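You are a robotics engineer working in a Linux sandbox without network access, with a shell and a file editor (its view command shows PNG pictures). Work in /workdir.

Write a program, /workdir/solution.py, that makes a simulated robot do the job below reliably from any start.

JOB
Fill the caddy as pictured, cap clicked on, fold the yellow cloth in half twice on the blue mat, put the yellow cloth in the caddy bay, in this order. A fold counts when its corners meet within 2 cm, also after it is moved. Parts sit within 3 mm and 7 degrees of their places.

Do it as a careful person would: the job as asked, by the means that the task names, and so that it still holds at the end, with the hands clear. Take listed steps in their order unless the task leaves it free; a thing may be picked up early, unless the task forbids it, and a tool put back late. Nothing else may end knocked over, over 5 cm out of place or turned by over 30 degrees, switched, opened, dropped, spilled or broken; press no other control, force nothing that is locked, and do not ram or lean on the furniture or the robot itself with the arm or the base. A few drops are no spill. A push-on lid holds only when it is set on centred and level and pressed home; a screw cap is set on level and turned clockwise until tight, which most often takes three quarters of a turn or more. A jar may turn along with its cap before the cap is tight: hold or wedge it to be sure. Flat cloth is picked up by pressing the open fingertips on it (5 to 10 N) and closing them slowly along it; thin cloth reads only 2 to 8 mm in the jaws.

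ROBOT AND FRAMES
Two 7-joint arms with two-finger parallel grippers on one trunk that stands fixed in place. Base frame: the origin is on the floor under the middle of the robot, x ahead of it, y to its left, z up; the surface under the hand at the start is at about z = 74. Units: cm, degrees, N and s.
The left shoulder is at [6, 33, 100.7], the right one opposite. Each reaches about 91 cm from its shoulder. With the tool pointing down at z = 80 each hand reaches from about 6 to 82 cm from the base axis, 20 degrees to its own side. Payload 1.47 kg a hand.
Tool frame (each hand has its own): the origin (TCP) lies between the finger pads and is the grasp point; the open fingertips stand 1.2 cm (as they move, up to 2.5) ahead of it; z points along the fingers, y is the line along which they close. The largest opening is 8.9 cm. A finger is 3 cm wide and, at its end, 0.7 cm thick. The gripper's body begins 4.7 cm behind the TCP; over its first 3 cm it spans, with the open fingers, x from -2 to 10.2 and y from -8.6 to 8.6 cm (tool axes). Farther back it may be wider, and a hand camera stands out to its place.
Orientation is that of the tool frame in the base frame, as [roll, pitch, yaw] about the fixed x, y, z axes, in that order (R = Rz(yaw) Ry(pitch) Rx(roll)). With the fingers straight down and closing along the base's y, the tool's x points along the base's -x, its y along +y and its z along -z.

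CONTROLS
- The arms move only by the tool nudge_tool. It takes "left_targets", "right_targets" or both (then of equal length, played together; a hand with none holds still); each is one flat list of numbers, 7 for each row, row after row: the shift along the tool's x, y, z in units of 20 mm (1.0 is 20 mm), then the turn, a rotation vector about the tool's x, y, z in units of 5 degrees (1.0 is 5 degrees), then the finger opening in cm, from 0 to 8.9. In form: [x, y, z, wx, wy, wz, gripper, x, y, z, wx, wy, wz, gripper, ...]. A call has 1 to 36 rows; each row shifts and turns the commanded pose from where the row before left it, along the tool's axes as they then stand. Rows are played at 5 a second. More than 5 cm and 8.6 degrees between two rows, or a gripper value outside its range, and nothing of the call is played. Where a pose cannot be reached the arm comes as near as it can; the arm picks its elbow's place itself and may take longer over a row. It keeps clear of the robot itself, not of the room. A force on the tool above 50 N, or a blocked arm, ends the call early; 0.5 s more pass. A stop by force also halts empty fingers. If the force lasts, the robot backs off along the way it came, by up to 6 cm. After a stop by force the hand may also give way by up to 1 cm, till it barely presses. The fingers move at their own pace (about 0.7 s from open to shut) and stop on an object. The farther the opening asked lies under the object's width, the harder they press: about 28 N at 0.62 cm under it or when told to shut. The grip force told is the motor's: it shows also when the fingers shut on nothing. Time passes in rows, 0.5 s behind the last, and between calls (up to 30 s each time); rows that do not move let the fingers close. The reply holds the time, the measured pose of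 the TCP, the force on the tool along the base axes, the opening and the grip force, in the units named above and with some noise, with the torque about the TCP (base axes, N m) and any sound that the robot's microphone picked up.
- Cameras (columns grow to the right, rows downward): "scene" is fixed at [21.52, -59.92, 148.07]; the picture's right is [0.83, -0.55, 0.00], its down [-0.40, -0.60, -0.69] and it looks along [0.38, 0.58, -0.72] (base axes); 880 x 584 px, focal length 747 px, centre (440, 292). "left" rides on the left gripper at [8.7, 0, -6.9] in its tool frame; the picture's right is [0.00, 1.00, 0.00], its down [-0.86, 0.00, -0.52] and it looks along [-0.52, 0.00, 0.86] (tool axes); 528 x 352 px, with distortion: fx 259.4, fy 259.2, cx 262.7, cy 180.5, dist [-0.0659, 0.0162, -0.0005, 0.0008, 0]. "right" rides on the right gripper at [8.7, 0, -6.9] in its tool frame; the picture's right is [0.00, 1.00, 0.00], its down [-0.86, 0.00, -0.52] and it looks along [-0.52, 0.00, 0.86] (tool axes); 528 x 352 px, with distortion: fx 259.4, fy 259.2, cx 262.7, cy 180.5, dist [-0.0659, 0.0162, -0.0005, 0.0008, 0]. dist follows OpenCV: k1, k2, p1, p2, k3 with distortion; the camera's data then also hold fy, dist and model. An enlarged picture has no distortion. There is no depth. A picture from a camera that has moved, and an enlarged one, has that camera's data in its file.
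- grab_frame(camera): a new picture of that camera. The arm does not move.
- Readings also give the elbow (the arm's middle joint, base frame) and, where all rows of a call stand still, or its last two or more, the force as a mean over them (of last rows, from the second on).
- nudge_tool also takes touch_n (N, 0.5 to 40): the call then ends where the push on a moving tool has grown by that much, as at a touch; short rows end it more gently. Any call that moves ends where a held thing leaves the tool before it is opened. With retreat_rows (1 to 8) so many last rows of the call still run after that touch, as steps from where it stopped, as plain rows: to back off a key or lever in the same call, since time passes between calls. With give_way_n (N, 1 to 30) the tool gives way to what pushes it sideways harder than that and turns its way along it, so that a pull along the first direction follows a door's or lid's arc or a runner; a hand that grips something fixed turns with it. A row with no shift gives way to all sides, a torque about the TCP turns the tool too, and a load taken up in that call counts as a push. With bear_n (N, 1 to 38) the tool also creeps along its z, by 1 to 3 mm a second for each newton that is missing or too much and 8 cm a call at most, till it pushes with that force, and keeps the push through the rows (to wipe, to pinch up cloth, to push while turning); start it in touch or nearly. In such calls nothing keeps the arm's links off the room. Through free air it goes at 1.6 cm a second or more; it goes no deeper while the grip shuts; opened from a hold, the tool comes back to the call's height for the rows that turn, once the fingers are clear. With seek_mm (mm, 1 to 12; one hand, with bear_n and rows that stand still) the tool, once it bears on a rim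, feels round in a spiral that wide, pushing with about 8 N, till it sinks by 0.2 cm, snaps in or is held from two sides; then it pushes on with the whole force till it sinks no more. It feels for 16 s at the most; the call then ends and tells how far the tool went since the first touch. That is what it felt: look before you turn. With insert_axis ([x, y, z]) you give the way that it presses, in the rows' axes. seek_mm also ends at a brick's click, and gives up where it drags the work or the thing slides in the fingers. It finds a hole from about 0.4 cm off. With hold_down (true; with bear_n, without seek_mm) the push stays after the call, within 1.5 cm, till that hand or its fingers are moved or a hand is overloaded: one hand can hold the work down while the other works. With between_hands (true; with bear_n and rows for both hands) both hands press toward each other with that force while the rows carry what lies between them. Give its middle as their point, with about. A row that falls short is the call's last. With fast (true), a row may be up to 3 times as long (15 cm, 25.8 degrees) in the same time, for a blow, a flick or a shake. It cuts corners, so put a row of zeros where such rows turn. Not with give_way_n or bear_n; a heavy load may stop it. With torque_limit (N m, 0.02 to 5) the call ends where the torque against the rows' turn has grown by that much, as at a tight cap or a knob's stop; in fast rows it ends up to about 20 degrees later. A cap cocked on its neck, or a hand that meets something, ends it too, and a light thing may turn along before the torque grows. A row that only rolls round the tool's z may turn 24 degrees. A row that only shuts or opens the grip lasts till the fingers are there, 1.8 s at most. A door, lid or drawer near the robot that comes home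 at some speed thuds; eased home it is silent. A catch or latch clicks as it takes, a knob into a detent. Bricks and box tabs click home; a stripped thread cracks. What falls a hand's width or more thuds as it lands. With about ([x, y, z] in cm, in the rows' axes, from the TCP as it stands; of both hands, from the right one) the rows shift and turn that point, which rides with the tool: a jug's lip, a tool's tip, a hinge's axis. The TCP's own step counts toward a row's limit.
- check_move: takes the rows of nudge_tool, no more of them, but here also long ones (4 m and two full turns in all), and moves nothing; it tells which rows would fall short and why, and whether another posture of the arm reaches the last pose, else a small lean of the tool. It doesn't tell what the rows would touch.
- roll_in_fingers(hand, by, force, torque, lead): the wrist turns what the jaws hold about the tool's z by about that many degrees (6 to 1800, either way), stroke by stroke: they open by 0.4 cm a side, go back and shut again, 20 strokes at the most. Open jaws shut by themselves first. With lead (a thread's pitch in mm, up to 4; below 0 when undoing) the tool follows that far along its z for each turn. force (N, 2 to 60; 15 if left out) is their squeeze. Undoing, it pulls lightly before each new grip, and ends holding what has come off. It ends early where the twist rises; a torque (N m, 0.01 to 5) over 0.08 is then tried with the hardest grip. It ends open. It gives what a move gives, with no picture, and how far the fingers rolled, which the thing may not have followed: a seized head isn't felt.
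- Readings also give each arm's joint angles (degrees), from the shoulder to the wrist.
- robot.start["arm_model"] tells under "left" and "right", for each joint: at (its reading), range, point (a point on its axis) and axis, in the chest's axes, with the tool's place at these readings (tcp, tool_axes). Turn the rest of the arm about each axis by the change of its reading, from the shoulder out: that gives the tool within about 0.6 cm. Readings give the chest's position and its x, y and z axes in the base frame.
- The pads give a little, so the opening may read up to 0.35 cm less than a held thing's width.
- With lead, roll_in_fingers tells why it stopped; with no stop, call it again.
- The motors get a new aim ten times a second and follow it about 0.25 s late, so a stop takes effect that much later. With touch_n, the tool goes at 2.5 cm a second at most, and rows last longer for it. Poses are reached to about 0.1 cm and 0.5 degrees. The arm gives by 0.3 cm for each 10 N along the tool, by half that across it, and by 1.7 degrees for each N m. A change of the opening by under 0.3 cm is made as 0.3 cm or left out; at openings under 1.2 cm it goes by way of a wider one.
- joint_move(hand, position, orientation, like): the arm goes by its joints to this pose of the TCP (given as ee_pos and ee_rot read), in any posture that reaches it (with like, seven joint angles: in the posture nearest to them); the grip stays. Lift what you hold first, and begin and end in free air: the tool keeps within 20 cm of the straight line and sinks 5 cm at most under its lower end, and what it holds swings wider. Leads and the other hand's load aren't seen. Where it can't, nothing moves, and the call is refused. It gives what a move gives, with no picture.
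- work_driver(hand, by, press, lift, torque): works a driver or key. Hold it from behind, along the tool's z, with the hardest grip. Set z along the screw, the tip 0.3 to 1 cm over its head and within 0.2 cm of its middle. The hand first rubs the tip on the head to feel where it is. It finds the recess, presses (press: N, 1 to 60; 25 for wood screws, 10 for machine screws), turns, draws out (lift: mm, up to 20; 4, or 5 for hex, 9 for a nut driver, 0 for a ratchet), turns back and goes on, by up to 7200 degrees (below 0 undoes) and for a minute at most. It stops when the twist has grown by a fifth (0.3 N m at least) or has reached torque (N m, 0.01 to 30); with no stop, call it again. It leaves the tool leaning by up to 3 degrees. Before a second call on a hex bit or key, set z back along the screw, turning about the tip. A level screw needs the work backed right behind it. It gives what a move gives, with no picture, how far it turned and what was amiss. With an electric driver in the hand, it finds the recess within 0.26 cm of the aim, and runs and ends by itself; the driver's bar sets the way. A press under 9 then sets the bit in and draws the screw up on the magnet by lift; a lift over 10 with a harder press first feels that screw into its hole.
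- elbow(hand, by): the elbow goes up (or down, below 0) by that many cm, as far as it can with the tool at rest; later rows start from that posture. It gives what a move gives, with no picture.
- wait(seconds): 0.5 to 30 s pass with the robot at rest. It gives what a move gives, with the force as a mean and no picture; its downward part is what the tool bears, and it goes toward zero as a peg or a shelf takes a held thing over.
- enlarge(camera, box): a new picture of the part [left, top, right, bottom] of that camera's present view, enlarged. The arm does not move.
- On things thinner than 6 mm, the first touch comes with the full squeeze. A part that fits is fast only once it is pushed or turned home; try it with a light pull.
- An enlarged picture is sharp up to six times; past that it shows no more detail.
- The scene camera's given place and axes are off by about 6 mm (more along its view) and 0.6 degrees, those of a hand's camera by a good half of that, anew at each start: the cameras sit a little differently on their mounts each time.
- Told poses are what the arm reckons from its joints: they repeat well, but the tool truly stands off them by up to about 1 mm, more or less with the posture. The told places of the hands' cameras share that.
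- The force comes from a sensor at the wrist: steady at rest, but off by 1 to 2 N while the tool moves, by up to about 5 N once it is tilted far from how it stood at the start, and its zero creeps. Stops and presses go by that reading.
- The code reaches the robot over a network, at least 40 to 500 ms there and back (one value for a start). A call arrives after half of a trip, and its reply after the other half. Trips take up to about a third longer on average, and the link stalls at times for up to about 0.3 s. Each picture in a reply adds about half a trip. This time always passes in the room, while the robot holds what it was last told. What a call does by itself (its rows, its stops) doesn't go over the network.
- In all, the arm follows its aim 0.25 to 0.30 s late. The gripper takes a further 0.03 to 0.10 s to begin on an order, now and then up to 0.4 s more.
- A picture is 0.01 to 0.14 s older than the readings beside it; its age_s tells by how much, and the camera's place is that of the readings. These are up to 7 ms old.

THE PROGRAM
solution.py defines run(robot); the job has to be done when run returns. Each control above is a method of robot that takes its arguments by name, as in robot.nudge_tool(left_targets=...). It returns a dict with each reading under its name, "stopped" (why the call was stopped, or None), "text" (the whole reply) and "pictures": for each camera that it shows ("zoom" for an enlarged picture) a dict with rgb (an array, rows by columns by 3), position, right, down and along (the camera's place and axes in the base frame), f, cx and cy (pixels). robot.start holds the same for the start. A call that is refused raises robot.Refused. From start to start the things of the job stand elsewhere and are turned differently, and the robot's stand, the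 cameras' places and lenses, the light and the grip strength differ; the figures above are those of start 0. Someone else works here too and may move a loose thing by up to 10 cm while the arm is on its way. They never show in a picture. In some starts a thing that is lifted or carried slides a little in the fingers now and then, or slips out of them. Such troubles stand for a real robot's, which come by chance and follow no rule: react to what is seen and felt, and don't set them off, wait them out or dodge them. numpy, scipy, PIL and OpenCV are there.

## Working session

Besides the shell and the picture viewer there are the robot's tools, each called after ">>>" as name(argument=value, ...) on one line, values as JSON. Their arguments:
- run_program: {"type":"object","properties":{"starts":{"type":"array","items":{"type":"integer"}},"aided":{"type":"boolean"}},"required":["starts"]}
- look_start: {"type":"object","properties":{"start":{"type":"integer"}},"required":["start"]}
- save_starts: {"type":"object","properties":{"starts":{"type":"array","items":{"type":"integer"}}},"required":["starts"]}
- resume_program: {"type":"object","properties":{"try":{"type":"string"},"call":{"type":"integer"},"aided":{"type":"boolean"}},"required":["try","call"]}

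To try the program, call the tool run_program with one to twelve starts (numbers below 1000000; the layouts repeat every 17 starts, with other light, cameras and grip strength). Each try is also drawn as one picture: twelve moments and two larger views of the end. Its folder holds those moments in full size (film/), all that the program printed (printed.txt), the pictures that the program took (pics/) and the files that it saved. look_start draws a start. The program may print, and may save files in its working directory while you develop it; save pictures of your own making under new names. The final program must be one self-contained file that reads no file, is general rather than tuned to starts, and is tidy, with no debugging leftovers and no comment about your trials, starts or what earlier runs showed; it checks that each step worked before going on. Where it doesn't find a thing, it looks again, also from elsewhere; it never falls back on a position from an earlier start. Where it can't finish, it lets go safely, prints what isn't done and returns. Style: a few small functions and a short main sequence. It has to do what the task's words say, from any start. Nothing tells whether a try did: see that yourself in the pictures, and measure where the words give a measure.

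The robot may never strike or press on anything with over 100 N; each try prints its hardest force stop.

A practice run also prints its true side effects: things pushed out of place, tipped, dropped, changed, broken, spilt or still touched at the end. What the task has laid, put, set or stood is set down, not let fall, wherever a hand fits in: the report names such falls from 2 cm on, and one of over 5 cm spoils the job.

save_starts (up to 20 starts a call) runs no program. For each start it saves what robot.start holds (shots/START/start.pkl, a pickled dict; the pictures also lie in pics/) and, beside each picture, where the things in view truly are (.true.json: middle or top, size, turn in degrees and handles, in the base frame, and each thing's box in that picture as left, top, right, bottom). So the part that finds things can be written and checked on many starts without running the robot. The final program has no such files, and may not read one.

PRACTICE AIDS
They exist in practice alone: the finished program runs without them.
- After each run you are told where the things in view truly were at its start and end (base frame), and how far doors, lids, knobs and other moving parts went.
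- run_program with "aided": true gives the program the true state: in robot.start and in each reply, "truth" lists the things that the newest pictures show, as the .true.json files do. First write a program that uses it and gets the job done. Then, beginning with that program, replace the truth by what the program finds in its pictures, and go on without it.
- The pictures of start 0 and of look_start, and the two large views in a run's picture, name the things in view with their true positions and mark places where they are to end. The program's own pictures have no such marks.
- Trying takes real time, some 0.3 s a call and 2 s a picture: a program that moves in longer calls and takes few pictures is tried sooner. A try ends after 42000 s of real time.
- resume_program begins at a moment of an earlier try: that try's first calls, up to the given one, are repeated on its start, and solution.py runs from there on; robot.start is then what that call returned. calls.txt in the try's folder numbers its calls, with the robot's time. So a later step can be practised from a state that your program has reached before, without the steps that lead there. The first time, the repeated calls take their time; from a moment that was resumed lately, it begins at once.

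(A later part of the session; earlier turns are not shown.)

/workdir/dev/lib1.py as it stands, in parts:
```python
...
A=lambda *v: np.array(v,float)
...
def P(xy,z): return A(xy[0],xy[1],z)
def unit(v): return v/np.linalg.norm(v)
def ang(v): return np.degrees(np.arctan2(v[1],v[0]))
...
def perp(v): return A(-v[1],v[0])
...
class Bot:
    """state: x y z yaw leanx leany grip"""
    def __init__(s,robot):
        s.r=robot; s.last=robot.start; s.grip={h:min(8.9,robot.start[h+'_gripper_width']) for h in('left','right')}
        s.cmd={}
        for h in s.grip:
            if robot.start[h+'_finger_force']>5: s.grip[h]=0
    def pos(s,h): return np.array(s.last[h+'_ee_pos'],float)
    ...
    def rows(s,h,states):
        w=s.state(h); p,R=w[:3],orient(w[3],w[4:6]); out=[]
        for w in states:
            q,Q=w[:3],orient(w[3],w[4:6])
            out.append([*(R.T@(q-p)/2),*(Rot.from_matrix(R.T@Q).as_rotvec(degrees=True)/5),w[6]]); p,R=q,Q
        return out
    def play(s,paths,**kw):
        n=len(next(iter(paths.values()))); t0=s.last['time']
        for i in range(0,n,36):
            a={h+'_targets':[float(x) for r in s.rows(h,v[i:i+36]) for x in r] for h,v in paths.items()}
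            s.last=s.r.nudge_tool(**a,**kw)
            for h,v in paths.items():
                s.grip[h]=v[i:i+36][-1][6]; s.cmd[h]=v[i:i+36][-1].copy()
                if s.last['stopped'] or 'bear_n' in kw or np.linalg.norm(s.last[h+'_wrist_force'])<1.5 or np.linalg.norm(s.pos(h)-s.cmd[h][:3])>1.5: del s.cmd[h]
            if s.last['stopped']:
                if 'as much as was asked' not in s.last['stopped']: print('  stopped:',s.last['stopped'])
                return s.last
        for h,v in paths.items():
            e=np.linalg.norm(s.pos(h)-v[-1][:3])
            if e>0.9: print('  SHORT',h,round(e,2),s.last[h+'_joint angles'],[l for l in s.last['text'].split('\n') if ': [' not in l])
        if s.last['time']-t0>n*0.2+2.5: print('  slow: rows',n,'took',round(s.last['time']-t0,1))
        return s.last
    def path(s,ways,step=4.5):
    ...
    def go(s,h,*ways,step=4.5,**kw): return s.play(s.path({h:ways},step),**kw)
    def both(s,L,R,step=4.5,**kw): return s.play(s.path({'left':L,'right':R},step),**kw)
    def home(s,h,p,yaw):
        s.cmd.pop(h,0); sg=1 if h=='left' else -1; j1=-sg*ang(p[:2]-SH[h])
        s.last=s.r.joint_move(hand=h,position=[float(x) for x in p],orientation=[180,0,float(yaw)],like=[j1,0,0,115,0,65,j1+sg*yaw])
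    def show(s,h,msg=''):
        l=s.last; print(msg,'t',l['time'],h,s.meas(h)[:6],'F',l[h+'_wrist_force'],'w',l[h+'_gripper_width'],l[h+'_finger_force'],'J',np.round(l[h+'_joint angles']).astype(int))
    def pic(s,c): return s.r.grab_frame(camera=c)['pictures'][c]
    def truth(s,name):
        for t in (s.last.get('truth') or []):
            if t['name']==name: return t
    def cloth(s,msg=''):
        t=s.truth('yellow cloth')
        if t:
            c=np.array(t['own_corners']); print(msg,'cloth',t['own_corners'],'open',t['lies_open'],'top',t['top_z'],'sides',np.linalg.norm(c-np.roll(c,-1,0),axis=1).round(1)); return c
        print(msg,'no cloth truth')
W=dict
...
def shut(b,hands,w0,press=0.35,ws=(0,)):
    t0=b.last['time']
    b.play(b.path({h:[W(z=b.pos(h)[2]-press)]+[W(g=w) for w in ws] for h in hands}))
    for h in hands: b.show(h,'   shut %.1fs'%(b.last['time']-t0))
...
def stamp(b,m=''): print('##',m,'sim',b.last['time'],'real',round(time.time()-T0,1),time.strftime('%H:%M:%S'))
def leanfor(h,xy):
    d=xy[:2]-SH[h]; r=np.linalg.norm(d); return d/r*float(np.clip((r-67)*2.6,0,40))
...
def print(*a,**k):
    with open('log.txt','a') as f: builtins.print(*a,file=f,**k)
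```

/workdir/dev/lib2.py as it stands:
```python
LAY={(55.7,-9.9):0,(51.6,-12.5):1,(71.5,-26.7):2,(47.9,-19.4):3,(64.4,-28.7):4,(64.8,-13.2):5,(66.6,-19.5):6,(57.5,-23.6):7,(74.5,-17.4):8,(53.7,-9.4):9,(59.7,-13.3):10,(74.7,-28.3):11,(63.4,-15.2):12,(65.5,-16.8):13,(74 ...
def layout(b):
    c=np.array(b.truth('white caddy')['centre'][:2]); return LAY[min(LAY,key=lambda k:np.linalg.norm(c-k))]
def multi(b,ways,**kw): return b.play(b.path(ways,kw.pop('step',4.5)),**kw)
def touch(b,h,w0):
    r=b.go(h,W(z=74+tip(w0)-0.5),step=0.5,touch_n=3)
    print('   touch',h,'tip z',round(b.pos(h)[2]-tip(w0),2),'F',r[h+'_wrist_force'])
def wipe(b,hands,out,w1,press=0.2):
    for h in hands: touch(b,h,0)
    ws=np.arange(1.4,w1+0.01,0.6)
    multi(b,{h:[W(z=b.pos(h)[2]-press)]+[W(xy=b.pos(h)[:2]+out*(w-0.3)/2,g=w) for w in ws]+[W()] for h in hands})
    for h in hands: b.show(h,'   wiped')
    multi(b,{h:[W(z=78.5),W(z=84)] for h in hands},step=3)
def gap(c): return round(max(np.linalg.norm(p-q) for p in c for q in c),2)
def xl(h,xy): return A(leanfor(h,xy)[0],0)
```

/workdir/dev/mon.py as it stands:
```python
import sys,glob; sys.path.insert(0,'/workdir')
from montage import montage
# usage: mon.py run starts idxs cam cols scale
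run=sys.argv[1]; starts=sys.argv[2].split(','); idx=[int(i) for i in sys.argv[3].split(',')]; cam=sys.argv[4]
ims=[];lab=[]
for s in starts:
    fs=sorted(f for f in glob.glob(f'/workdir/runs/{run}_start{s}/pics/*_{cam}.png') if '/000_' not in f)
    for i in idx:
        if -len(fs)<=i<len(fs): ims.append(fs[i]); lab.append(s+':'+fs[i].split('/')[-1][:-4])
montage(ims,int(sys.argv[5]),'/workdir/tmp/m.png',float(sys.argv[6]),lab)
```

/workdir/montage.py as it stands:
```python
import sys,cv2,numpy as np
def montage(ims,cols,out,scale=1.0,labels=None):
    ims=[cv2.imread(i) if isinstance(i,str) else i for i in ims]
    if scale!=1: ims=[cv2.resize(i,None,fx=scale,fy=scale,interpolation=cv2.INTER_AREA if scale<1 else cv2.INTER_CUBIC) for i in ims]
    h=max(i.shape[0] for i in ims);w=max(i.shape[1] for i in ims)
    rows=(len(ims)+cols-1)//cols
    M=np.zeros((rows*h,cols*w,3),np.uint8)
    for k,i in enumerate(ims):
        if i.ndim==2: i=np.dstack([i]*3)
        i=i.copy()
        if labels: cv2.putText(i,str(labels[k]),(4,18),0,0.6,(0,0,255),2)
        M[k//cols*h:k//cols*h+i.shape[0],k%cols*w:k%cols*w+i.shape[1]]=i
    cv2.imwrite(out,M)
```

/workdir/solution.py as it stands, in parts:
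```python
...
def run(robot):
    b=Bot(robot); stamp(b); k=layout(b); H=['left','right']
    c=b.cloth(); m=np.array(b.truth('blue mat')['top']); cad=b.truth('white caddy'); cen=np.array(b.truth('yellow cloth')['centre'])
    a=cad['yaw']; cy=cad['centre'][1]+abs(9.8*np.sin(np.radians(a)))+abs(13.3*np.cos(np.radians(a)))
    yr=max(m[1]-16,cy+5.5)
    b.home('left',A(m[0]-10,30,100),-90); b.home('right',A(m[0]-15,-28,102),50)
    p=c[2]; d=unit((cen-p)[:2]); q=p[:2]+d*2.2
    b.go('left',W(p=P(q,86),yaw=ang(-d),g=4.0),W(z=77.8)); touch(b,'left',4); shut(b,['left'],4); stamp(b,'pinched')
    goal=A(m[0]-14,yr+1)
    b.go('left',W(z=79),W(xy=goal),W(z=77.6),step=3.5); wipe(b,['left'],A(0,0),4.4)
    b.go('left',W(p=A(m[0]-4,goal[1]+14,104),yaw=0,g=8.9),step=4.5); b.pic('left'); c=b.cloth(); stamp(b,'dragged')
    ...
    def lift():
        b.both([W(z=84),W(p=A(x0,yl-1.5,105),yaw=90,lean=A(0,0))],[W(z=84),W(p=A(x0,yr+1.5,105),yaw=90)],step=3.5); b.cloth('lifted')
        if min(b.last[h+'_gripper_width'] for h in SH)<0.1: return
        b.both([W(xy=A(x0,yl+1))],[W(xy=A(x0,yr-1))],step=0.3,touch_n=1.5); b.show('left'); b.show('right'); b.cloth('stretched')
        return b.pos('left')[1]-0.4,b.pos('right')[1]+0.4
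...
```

View /workdir/tmp/m.png

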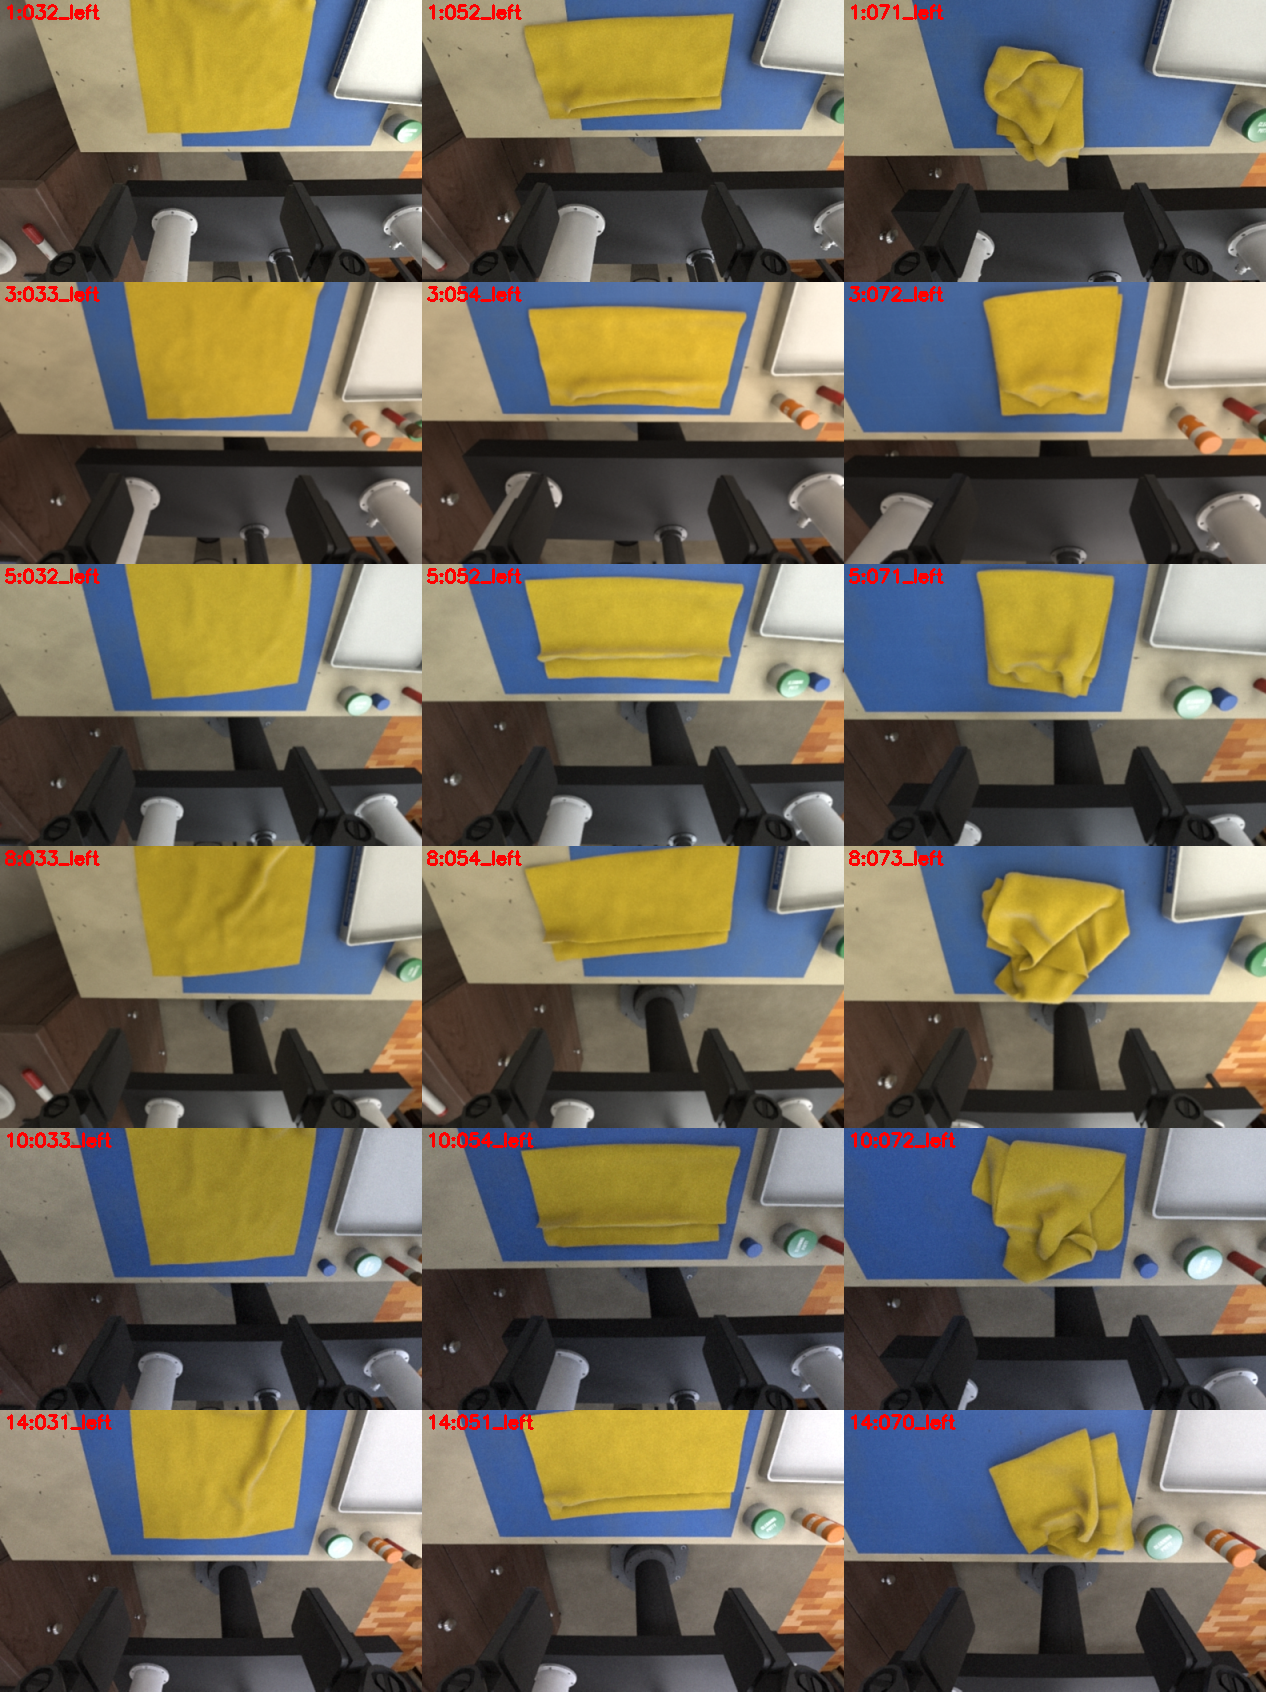

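```bash
cd /workdir; head -8 runs/011_start0/log.txt; head -6 runs/011_start2/log.txt; python3 dev/mon.py 011 0,2,1,5,8,14 0 left 3 0.8; cd dev; cat > e9.py <<'EOF'
def wd(b,h): return b.last[h+'_gripper_width']
def pinch(b,spots,w0,press=0.3,z0=86,dz=0):
    multi(b,{h:[W(p=P(q,z0),yaw=yaw,g=w0,lean=lean),W(z=77.9+dz)] for h,(q,yaw,lean) in spots.items()})
    for h in spots: touch(b,h,w0)
    shut(b,list(spots),w0,press)
    return min(wd(b,h) for h in spots)>0.1
def letgo(b,hands,g=3,up=84): multi(b,{h:[W(g=g),W(z=b.pos(h)[2]+2.5),W(z=up)] for h in hands},step=3)
def flatten(b):
    H=['left','right']; Z=A(0,0)
    c=b.cloth(); m=np.array(b.truth('blue mat')['top']); cad=b.truth('white caddy'); cen=np.array(b.truth('yellow cloth')['centre'])
    a=cad['yaw']; cy=cad['centre'][1]+abs(9.8*np.sin(np.radians(a)))+abs(13.3*np.cos(np.radians(a)))
    yr=max(m[1]-16,cy+5.5)
    b.home('left',A(m[0]-10,30,100),-90); b.home('right',A(m[0]-15,-28,102),50)
    for i in range(3):
        p=c[2]; d=unit((cen-p)[:2]); q=p[:2]+d*3.2
        if pinch(b,{'left':(q,ang(-d),Z)},4.5): break
        letgo(b,['left']); c=b.cloth()
    goal=A(m[0]-13,yr+1)
    b.go('left',W(z=79),W(xy=goal),W(z=77.6),step=3.5); wipe(b,['left'],-d,4.8)
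    b.go('left',W(p=A(m[0]-2,goal[1]+14,104),yaw=0,g=8.9),step=4.5); b.pic('left'); c=b.cloth(); stamp(b,'dragged')
    for i in range(3):
        e=unit((c[3]-c[2])[:2]); n=perp(e)
        qr=c[2][:2]+1.8*e+2.6*n; ql=c[3][:2]-1.8*e+2.6*n
        if pinch(b,{'left':(ql,ang(e),e*(leanfor('left',ql)@e)),'right':(qr,ang(e),Z)},4.0): break
        letgo(b,H); c=b.cloth()
    x0=m[0]-18; yl=yr+27
    def w(h,x,z,y): return W(p=A(x,y,z),lean=xl(h,A(x,y)))
    b.both([W(z=84),W(p=A(x0,yl-1.5,105),yaw=90,lean=A(0,0))],[W(z=84),W(p=A(x0,yr+1.5,105),yaw=90)],step=3.5); b.cloth('lifted')
    b.both([W(xy=A(x0,yl+1))],[W(xy=A(x0,yr-1))],step=0.3,touch_n=1.5); b.cloth('stretched')
    ys=b.pos('left')[1]-0.4,b.pos('right')[1]+0.4
    multi(b,{h:[w(h,x0-1,102.5,y),w(h,x0+22,87,y),w(h,x0+27,77.8,y)] for h,y in zip(H,ys)},step=2.2); b.cloth('laid')
    letgo(b,H)
    b.both([W(p=A(x0+22,yr+16,106),yaw=0,g=8.9,lean=xl('left',A(x0+25,yr+16)))],[W(p=A(x0,yr-18,100),lean=A(0,0))]); b.pic('left'); c=b.cloth('flat'); stamp(b,'flat')
    return m,yr,c
def run(robot):
    b=Bot(robot); stamp(b); k=layout(b); H=['left','right']; Z=A(0,0)
    m,yr,c=flatten(b); L=29.5
    e=unit((c[0]-c[1])[:2]); n=-perp(e); w0=4.0
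    dl=unit((c[3]-c[0])[:2]); dr=unit((c[2]-c[1])[:2])
    ql=c[0][:2]+dl*L/2-e*1.6; qr=c[1][:2]+dr*L/2+e*1.6; e=unit(ql-qr)
    if not pinch(b,{'left':(ql,ang(e),Z),'right':(qr,ang(e),e*(leanfor('right',qr)@e))},w0,z0=90): return
    b.cloth('pinched'); y=(ql+qr)[1]/2; half=np.linalg.norm(ql-qr)/2+0.2
    def w(h,x,z): q=A(x,y+half*(1 if h=='left' else -1)); return W(p=P(q,z),yaw=90,lean=xl(h,q))
    xs=m[0]+3
    multi(b,{h:[W(z=92),w(h,xs,92)] for h in H},step=2.5); b.cloth('hanging'); b.pic('scene'); b.show('left'); b.show('right')
    multi(b,{h:[w(h,xs-1,90),w(h,xs-13,82),w(h,xs-18,77.6)] for h in H},step=2); b.cloth('laid')
    multi(b,{h:[W(g=2),W(xy=b.pos(h)[:2]+A(1,0),g=4,z=78.5),W(z=84)] for h in H},step=3)
    b.both([W(p=A(m[0]-2,y,100),yaw=0,g=8.9)],[W(p=A(m[0]-18,y-26,100),yaw=170)]); b.pic('left'); c=b.cloth('FOLD1'); print('GAPS1',c[0]-c[3],c[1]-c[2]); stamp(b,'fold1')
    # fold 2
    l=(c[0]+c[3])[:2]/2; r=(c[1]+c[2])[:2]/2; e=unit(l-r); n=-perp(e); w0=[4.0,5.0][k%2]; mid=(l+r)/2
    qf=mid-n*2.3; qn=mid-n*12.0
    for lean in (8,11,14,17,20,24,28):
        ways={'left':[W(p=P(qf+n*6,86),yaw=ang(n),g=w0,lean=-n*lean),W(p=P(qf,80)),W(z=77)],'right':[W(p=P(qn-n*6,86),yaw=ang(n)+180,g=w0,lean=n*lean),W(p=P(qn,80)),W(z=77)]}
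        paths=b.path(ways,4.5); r=b.r.check_move(**{h+'_targets':[float(x) for r in b.rows(h,v) for x in r] for h,v in paths.items()})
        print(lean,r['text'].replace('\n',' | ')[:400])
        if not any('short' in k_ and v for k_,v in r.items() if k_!='text'): break
    multi(b,{h:v[:2] for h,v in ways.items()}); b.pic('scene')
    if not pinch(b,{'left':(qf,ang(n),-n*lean),'right':(qn,ang(n)+180,n*lean)},w0,z0=80,dz=0.6): return
    b.cloth('pinched')
    def w(h,dy,z): return W(p=P((qf if h=='left' else qn)+e*dy,z))
    multi(b,{h:[w(h,0,92),w(h,6,92)] for h in H},step=2.5); b.cloth('hanging'); b.pic('scene')
    multi(b,{h:[w(h,5,90),w(h,-5,82.5),w(h,-9,78.2)] for h in H},step=2); b.cloth('laid')
    multi(b,{h:[W(g=2.5),W(xy=b.pos(h)[:2]+e*1,g=4.5,z=79),W(z=82,xy=b.pos(h)[:2]+e+n*(2 if h=='left' else -2))] for h in H},step=3)
    b.go('right',W(p=A(m[0]-20,y-26,100),lean=Z))
    b.go('left',W(p=A(m[0]-4,y,95),yaw=0,g=8.9,lean=Z)); b.pic('left'); b.pic('scene'); c=b.cloth('FOLD2'); print('GAPS2',gap(c)); stamp(b,'fold2')
EOF
cat lib1.py lib2.py e9.py > ../solution.py
```

```text
##  sim 0.0 real 0.0 12:36:56
 cloth [[63.3, 43.2, 74.1], [55.2, 40.1, 74.1], [53.0, 28.9, 74.2], [70.9, 39.2, 74.1]] open 0.27 top 80.2 sides [ 8.7 11.4 20.7  8.6]
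   touch left tip z 74.47 F [-0.1, -0.3, 1.3]
   shut 1.7s t 10.5 left [  54.49   30.55   76.87 -126.4     0.28    0.04] F [-0.9, -1.1, 8.2] w 0.0 20.0 J [   6   22   -3  125    2   33 -125]
## pinched sim 10.5 real 47.6 12:37:44
   touch left tip z 74.17 F [0.1, -0.1, 0.3]
   wiped t 17.2 left [  41.13   10.98   76.52 -126.4     0.24   -0.18] F [1.3, -0.6, 2.9] w 4.4 0.0 J [ 24  12   8 141  -4  27 -92]
 cloth [[63.5, 43.3, 74.1], [55.2, 40.2, 74.1], [51.7, 30.5, 74.2], [71.3, 39.2, 74.1]] open 0.28 top 80.0 sides [ 8.9 10.3 21.4  8.8]
##  sim 0.0 real 0.1 12:36:58
 cloth [[65.4, 38.8, 74.5], [58.8, 32.9, 74.1], [58.2, 20.0, 74.2], [72.8, 32.6, 74.1]] open 0.25 top 79.5 sides [ 8.9 12.9 19.3  9.7]
   touch left tip z 74.56 F [-0.5, -0.3, 1.0]
   shut 1.6s t 11.0 left [  59.15   22.11   76.91 -109.7     0.54    0.02] F [0.9, -0.2, 4.3] w 0.0 22.5 J [  9  30   3 112  -2  38 -97]
## pinched sim 11.0 real 44.6 12:37:43
   touch left tip z 74.19 F [-0.2, -0.2, 0.2]
```

View /workdir/tmp/m.png

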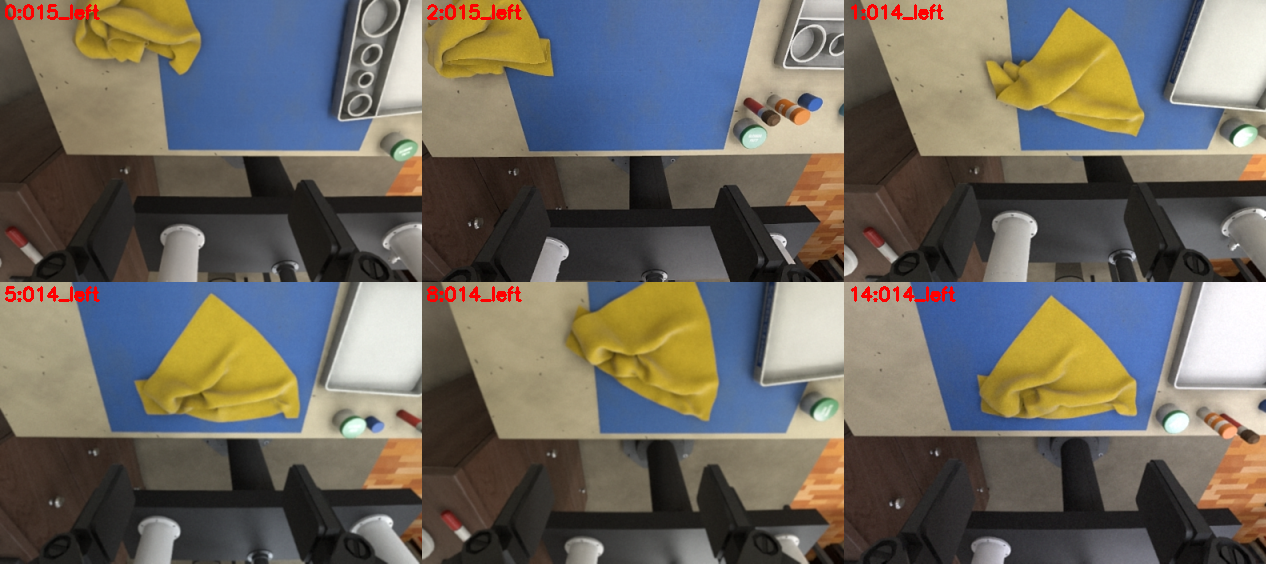

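>>> run_program(starts=[0,2,3,8,9,10,14,16], aided=true)

```text
start 0: the program ran to its end; ended at 102 s after 46 calls; force stops 0; side effects: none; picture: runs/012_start0/film.png
truly, at the start (base frame, cm): white caddy middle [55.7, -9.9, 75.4], turned 7.0 degrees; screen spray middle [49.9, -32.0, 79.3], turned -61.0 degrees; dust brush middle [41.4, -20.9, 78.4], turned -99.0 degrees; swab tube middle [66.6, -30.2, 78.0], turned 61.0 degrees; cleaning putty pot middle [38.6, -13.2, 76.1], turned -60.0 degrees; spray cap middle [43.7, -30.2, 75.4], turned -171.0 degrees; yellow cloth middle [59.8, 38.2, 75.8], its own corners [[63.3, 43.2, 74.1], [55.2, 40.1, 74.1], [53.0, 28.9, 74.2], [70.9, 39.2, 74.1]], 27% lying open; blue mat top [55.2, 13.5, 74.1], turned -90.0 degrees; caddy bay top [56.1, -13.3, 74.5], turned 7.0 degrees; white charging lead middle [47.6, -41.5, 74.2]; wide white plug middle [59.0, -38.8, 74.4], turned -90.0 degrees
truly, at the end (base frame, cm): white caddy middle [55.7, -9.9, 75.4], turned 7.0 degrees; screen spray middle [49.9, -32.0, 79.3], turned -61.0 degrees; dust brush middle [41.4, -20.9, 78.4], turned -99.0 degrees; swab tube middle [66.6, -30.2, 78.0], turned 61.0 degrees; cleaning putty pot middle [38.6, -13.2, 76.1], turned -60.0 degrees; spray cap middle [43.7, -30.2, 75.4], turned -171.0 degrees; yellow cloth middle [46.5, 19.4, 74.8], its own corners [[52.4, 28.4, 74.2], [50.8, 26.7, 74.2], [53.0, 25.5, 74.2], [53.7, 27.0, 74.3]], 27% lying open; blue mat top [55.2, 13.5, 74.1], turned -90.0 degrees; caddy bay top [56.1, -13.3, 74.5], turned 7.0 degrees; caddy leaflet middle [85.3, 2.3, 87.3], turned -90.0 degrees

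start 2: the program ran to its end; ended at 77 s after 29 calls; force stops 0; side effects: cc brush is still touched; cc cloth is still touched; picture: runs/012_start2/film.png
truly, at the start (base frame, cm): white caddy middle [71.5, -26.7, 75.3], turned 90.0 degrees; screen spray middle [50.6, -35.0, 79.3], turned 127.0 degrees; dust brush middle [51.7, -14.4, 78.4], turned -119.0 degrees; swab tube middle [51.9, -19.1, 78.0], turned 110.0 degrees; cleaning putty pot middle [46.2, -15.1, 76.1], turned -90.0 degrees; spray cap middle [52.1, -25.4, 75.4], turned -150.0 degrees; yellow cloth middle [62.4, 31.7, 75.7], its own corners [[65.4, 38.8, 74.5], [58.8, 32.9, 74.1], [58.2, 20.0, 74.2], [72.8, 32.6, 74.1]], 25% lying open; blue mat top [60.2, 8.5, 74.1], turned -90.0 degrees; caddy bay top [75.0, -26.7, 74.4], turned 90.0 degrees; wide white plug middle [64.0, -43.8, 74.4], turned -90.0 degrees; white charging lead middle [52.6, -46.5, 74.2]; slim white plug middle [64.0, -49.2, 74.4], turned -90.0 degrees; blue cased phone middle [78.2, -45.1, 78.9], turned -90.0 degrees; wide black plug middle [64.0, -54.8, 74.4], turned -90.0 degrees; black charging lead middle [52.6, -57.5, 74.2]; red cased phone middle [78.2, -55.5, 78.9], turned -90.0 degrees
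truly, at the end (base frame, cm): white caddy middle [71.5, -26.7, 75.3], turned 90.0 degrees; screen spray middle [50.6, -35.0, 79.3], turned 127.0 degrees; dust brush middle [51.7, -14.3, 78.4], turned -119.0 degrees; swab tube middle [51.9, -19.1, 78.0], turned 110.0 degrees; cleaning putty pot middle [46.2, -15.1, 76.1], turned -90.0 degrees; spray cap middle [52.1, -25.4, 75.4], turned -150.0 degrees; yellow cloth middle [54.3, -5.8, 74.8], its own corners [[38.1, 1.8, 73.7], [46.0, -7.0, 74.3], [64.5, -8.6, 74.2], [51.5, -6.6, 74.7]], 37% lying open; blue mat top [60.2, 8.5, 74.1], turned -90.0 degrees; caddy bay top [75.0, -26.7, 74.4], turned 90.0 degrees; wide white plug middle [64.0, -43.8, 74.4], turned -90.0 degrees; white charging lead middle [52.6, -46.5, 74.2]; caddy leaflet middle [89.0, 10.2, 87.3], turned -89.0 degrees; slim white plug middle [64.0, -49.2, 74.4], turned -90.0 degrees; blue cased phone middle [78.2, -45.1, 78.9], turned -90.0 degrees; wide black plug middle [64.0, -54.8, 74.4], turned -90.0 degrees

start 3: the program ran to its end; ended at 106 s after 46 calls; force stops 0; side effects: none; picture: runs/012_start3/film.png
truly, at the start (base frame, cm): white caddy middle [47.9, -19.4, 75.3], turned -88.0 degrees; screen spray middle [35.5, -35.0, 79.3], turned -30.0 degrees; dust brush middle [31.2, -22.0, 78.4], turned -90.0 degrees; swab tube middle [29.4, -14.8, 78.0], turned -55.0 degrees; cleaning putty pot middle [28.9, -27.8, 76.1], turned -117.0 degrees; spray cap middle [43.3, -35.9, 75.4], turned 68.0 degrees; yellow cloth middle [48.3, 37.9, 75.4], its own corners [[53.7, 42.8, 74.1], [44.8, 40.5, 74.1], [37.4, 30.2, 74.2], [58.9, 34.9, 74.1]], 29% lying open; blue mat top [45.2, 13.5, 74.1], turned -90.0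 degrees; caddy bay top [44.4, -19.5, 74.4], turned -88.0 degrees; wide white plug middle [49.0, -38.8, 74.4], turned -90.0 degrees; white charging lead middle [37.6, -41.5, 74.2]; blue cased phone middle [63.2, -40.1, 78.9], turned -90.0 degrees; slim white plug middle [49.0, -44.2, 74.4], turned -90.0 degrees; caddy leaflet middle [74.9, 12.5, 87.3], turned -91.0 degrees; wide black plug middle [49.0, -49.8, 74.4], turned -90.0 degrees; black charging lead middle [37.6, -52.5, 74.2]
truly, at the end (base frame, cm): white caddy middle [47.9, -19.4, 75.3], turned -88.0 degrees; screen spray middle [35.5, -35.0, 79.3], turned -30.0 degrees; dust brush middle [31.2, -22.0, 78.4], turned -90.0 degrees; swab tube middle [29.4, -14.8, 78.0], turned -55.0 degrees; cleaning putty pot middle [28.9, -27.8, 76.1], turned -117.0 degrees; spray cap middle [43.3, -35.9, 75.4], turned 68.0 degrees; yellow cloth middle [36.3, 8.5, 74.9], its own corners [[43.5, 16.2, 74.2], [41.6, 15.9, 74.2], [43.2, 12.5, 74.7], [43.4, 15.4, 74.6]], 26% lying open; blue mat top [45.2, 13.5, 74.1], turned -90.0 degrees; caddy bay top [44.4, -19.5, 74.4], turned -88.0 degrees; caddy leaflet middle [74.9, 12.5, 87.3], turned -91.0 degrees; white charging lead middle [37.6, -41.5, 74.2]; wide white plug middle [49.0, -38.8, 74.4], turned -90.0 degrees

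start 8: the program ran to its end; ended at 116 s after 46 calls; force stops 0; side effects: none; picture: runs/012_start8/film.png
truly, at the start (base frame, cm): white caddy middle [74.5, -17.4, 75.4], turned -172.0 degrees; screen spray middle [60.0, -42.5, 79.3], turned 134.0 degrees; dust brush middle [56.6, -29.3, 78.4], turned -128.0 degrees; swab tube middle [53.4, -40.6, 78.0], turned -23.0 degrees; cleaning putty pot middle [58.9, -19.3, 76.1], turned -179.0 degrees; spray cap middle [83.0, -37.7, 75.4], turned 76.0 degrees; yellow cloth middle [74.4, 23.8, 75.7], its own corners [[79.6, 29.6, 74.7], [70.9, 26.5, 74.1], [64.3, 13.8, 74.2], [85.1, 21.1, 74.2]], 29% lying open; blue mat top [70.2, 3.5, 74.1], turned -90.0 degrees; caddy bay top [74.0, -13.9, 74.6], turned -172.0 degrees; white charging lead middle [62.6, -51.5, 74.2]; wide white plug middle [74.0, -48.8, 74.4], turned -90.0 degrees
truly, at the end (base frame, cm): white caddy middle [74.5, -17.4, 75.4], turned -172.0 degrees; screen spray middle [60.0, -42.5, 79.3], turned 134.0 degrees; dust brush middle [56.6, -29.3, 78.4], turned -128.0 degrees; swab tube middle [53.4, -40.6, 78.0], turned -23.0 degrees; cleaning putty pot middle [58.9, -19.3, 76.1], turned -179.0 degrees; spray cap middle [83.0, -37.7, 75.4], turned 76.0 degrees; yellow cloth middle [62.0, 22.7, 75.4], its own corners [[68.2, 22.5, 74.4], [66.0, 21.3, 74.2], [71.3, 20.5, 74.4], [68.6, 23.5, 74.3]], 24% lying open; blue mat top [70.2, 3.5, 74.1], turned -90.0 degrees; caddy bay top [74.0, -13.9, 74.6], turned -172.0 degrees; caddy leaflet middle [99.9, 1.4, 87.3], turned -90.0 degrees

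start 9: the program ran to its end; ended at 97 s after 40 calls; force stops 0; side effects: cc cloth is still touched; picture: runs/012_start9/film.png
truly, at the start (base frame, cm): white caddy middle [53.7, -9.4, 75.4], turned 176.0 degrees; screen spray middle [39.8, -29.0, 79.3], turned 63.0 degrees; dust brush middle [37.0, -15.8, 78.4], turned -107.0 degrees; swab tube middle [35.9, -22.1, 78.0], turned -57.0 degrees; cleaning putty pot middle [35.2, -10.5, 76.1], turned -87.0 degrees; spray cap middle [55.8, -30.6, 75.4], turned 45.0 degrees; yellow cloth middle [47.3, 41.6, 75.9], its own corners [[52.0, 47.0, 74.1], [44.3, 44.3, 74.1], [40.1, 30.7, 75.1], [58.0, 41.9, 74.1]], 25% lying open; blue mat top [50.2, 13.5, 74.1], turned -90.0 degrees; caddy bay top [53.9, -5.9, 74.6], turned 176.0 degrees; wide white plug middle [54.0, -38.8, 74.4], turned -90.0 degrees; white charging lead middle [42.6, -41.5, 74.2]; caddy leaflet middle [78.8, 11.8, 87.3], turned -90.0 degrees; blue cased phone middle [68.2, -40.1, 78.9], turned -90.0 degrees; slim white plug middle [54.0, -44.2, 74.4], turned -90.0 degrees
truly, at the end (base frame, cm): white caddy middle [53.7, -9.4, 75.4], turned 176.0 degrees; screen spray middle [39.8, -29.0, 79.3], turned 63.0 degrees; dust brush middle [37.0, -15.8, 78.4], turned -107.0 degrees; swab tube middle [35.9, -22.1, 78.0], turned -57.0 degrees; cleaning putty pot middle [35.2, -10.5, 76.1], turned -87.0 degrees; spray cap middle [55.8, -30.6, 75.4], turned 45.0 degrees; yellow cloth middle [41.2, 23.4, 75.1], its own corners [[44.2, 36.1, 75.7], [40.0, 34.2, 74.2], [32.8, 8.5, 74.2], [55.4, 20.7, 74.4]], 39% lying open; blue mat top [50.2, 13.5, 74.1], turned -90.0 degrees; caddy bay top [53.9, -5.9, 74.6], turned 176.0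 degrees; caddy leaflet middle [78.8, 11.8, 87.3], turned -90.0 degrees

start 10: the program ran to its end; ended at 91 s after 36 calls; force stops 0; side effects: cc cloth is still touched; picture: runs/012_start10/film.png
truly, at the start (base frame, cm): white caddy middle [59.7, -13.3, 75.3], turned -90.0 degrees; screen spray middle [46.5, -29.4, 79.3], turned 103.0 degrees; dust brush middle [40.1, -18.7, 78.4], turned -79.0 degrees; swab tube middle [42.2, -23.1, 78.0], turned 81.0 degrees; cleaning putty pot middle [40.8, -11.4, 76.1], turned -3.0 degrees; spray cap middle [39.2, -4.8, 75.4], turned 154.0 degrees; yellow cloth middle [53.9, 44.8, 75.7], its own corners [[57.8, 49.8, 74.1], [50.7, 47.4, 74.1], [44.6, 37.2, 74.2], [65.9, 43.9, 74.1]], 28% lying open; blue mat top [55.2, 18.5, 74.1], turned -90.0 degrees; caddy bay top [56.2, -13.3, 74.4], turned -90.0 degrees; white charging lead middle [47.6, -36.5, 74.2]; wide white plug middle [59.0, -33.8, 74.4], turned -90.0 degrees; slim white plug middle [59.0, -39.2, 74.4], turned -90.0 degrees; blue cased phone middle [73.2, -35.1, 78.9], turned -90.0 degrees
truly, at the end (base frame, cm): white caddy middle [59.7, -13.3, 75.3], turned -90.0 degrees; screen spray middle [46.5, -29.4, 79.3], turned 103.0 degrees; dust brush middle [40.1, -18.7, 78.4], turned -79.0 degrees; swab tube middle [42.2, -23.1, 78.0], turned 81.0 degrees; cleaning putty pot middle [40.8, -11.4, 76.1], turned -3.0 degrees; spray cap middle [39.2, -4.8, 75.4], turned 154.0 degrees; yellow cloth middle [46.8, 15.8, 75.1], its own corners [[47.4, 29.7, 74.2], [43.9, 24.5, 74.2], [37.7, 1.0, 74.2], [61.8, 16.2, 74.5]], 43% lying open; blue mat top [55.2, 18.5, 74.1], turned -90.0 degrees; caddy bay top [56.2, -13.3, 74.4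], turned -90.0 degrees; caddy leaflet middle [84.8, 16.5, 87.3], turned -90.0 degrees

start 14: the program ran to its end; ended at 105 s after 44 calls; force stops 0; side effects: cc cloth is still touched; picture: runs/012_start14/film.png
truly, at the start (base frame, cm): white caddy middle [74.7, -18.3, 75.3], turned -90.0 degrees; screen spray middle [72.1, -32.1, 79.3], turned -104.0 degrees; dust brush middle [54.4, -22.4, 78.4], turned -67.0 degrees; swab tube middle [55.6, -17.7, 78.0], turned -111.0 degrees; cleaning putty pot middle [55.2, -10.3, 76.1], turned -42.0 degrees; spray cap middle [57.3, -30.6, 75.4], turned -116.0 degrees; yellow cloth middle [66.6, 41.5, 75.8], its own corners [[69.8, 47.5, 74.5], [62.2, 43.2, 74.1], [60.1, 30.7, 76.1], [78.1, 41.8, 74.2]], 27% lying open; blue mat top [70.2, 13.5, 74.1], turned -90.0 degrees; caddy bay top [71.2, -18.3, 74.4], turned -90.0 degrees
truly, at the end (base frame, cm): white caddy middle [74.7, -18.3, 75.3], turned -90.0 degrees; screen spray middle [72.1, -32.1, 79.3], turned -104.0 degrees; dust brush middle [54.4, -22.4, 78.4], turned -67.0 degrees; swab tube middle [55.6, -17.7, 78.0], turned -111.0 degrees; cleaning putty pot middle [55.2, -10.3, 76.1], turned -42.0 degrees; spray cap middle [57.3, -30.6, 75.4], turned -116.0 degrees; yellow cloth middle [62.0, 11.9, 74.4], its own corners [[68.2, 26.9, 74.2], [68.4, -1.3, 74.2], [69.7, -1.4, 74.2], [70.1, 24.5, 74.2]], 50% lying open; blue mat top [70.2, 13.5, 74.1], turned -90.0 degrees; caddy bay top [71.2, -18.3, 74.4], turned -90.0 degrees; caddy leaflet middle [99.8, 11.5, 87.3], turned -90.0 degrees; white charging lead middle [62.6, -41.5, 74.2]; wide white plug middle [74.0, -38.8, 74.4], turned -90.0 degrees

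start 16: the program ran to its end; ended at 96 s after 46 calls; force stops 0; side effects: none; picture: runs/012_start16/film.png
truly, at the start (base frame, cm): white caddy middle [67.2, -6.1, 75.4], turned -1.0 degrees; screen spray middle [49.5, -29.3, 79.3], turned -112.0 degrees; dust brush middle [43.5, -14.9, 78.4], turned -113.0 degrees; swab tube middle [49.6, -15.7, 78.0], turned 63.0 degrees; cleaning putty pot middle [47.7, -4.4, 76.1], turned -67.0 degrees; spray cap middle [64.8, -27.1, 75.4], turned 135.0 degrees; yellow cloth middle [61.5, 50.0, 75.7], its own corners [[63.6, 56.7, 74.1], [58.1, 50.5, 74.1], [56.8, 38.8, 74.3], [72.3, 53.2, 74.1]], 26% lying open; blue mat top [60.2, 18.5, 74.1], turned -90.0 degrees; caddy bay top [67.1, -9.6, 74.5], turned -1.0 degrees; white charging lead middle [52.6, -36.5, 74.2]; caddy leaflet middle [89.8, 16.5, 87.3], turned -90.0 degrees; wide white plug middle [64.0, -33.8, 74.4], turned -90.0 degrees; slim white plug middle [64.0, -39.2, 74.4], turned -90.0 degrees; black charging lead middle [52.6, -47.5, 74.2]
truly, at the end (base frame, cm): white caddy middle [67.2, -6.1, 75.4], turned -1.0 degrees; screen spray middle [49.5, -29.3, 79.3], turned -112.0 degrees; dust brush middle [43.5, -14.9, 78.4], turned -113.0 degrees; swab tube middle [49.6, -15.7, 78.0], turned 63.0 degrees; cleaning putty pot middle [47.7, -4.4, 76.1], turned -67.0 degrees; spray cap middle [64.8, -27.1, 75.4], turned 135.0 degrees; yellow cloth middle [51.9, 30.2, 76.2], its own corners [[57.6, 31.4, 74.4], [56.5, 30.9, 74.5], [56.1, 27.4, 74.3], [58.9, 32.1, 74.2]], 19% lying open; blue mat top [60.2, 18.5, 74.1], turned -90.0 degrees; caddy bay top [67.1, -9.6, 74.5], turned -1.0 degrees; caddy leaflet middle [89.8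, 16.5, 87.3], turned -90.0 degrees
```

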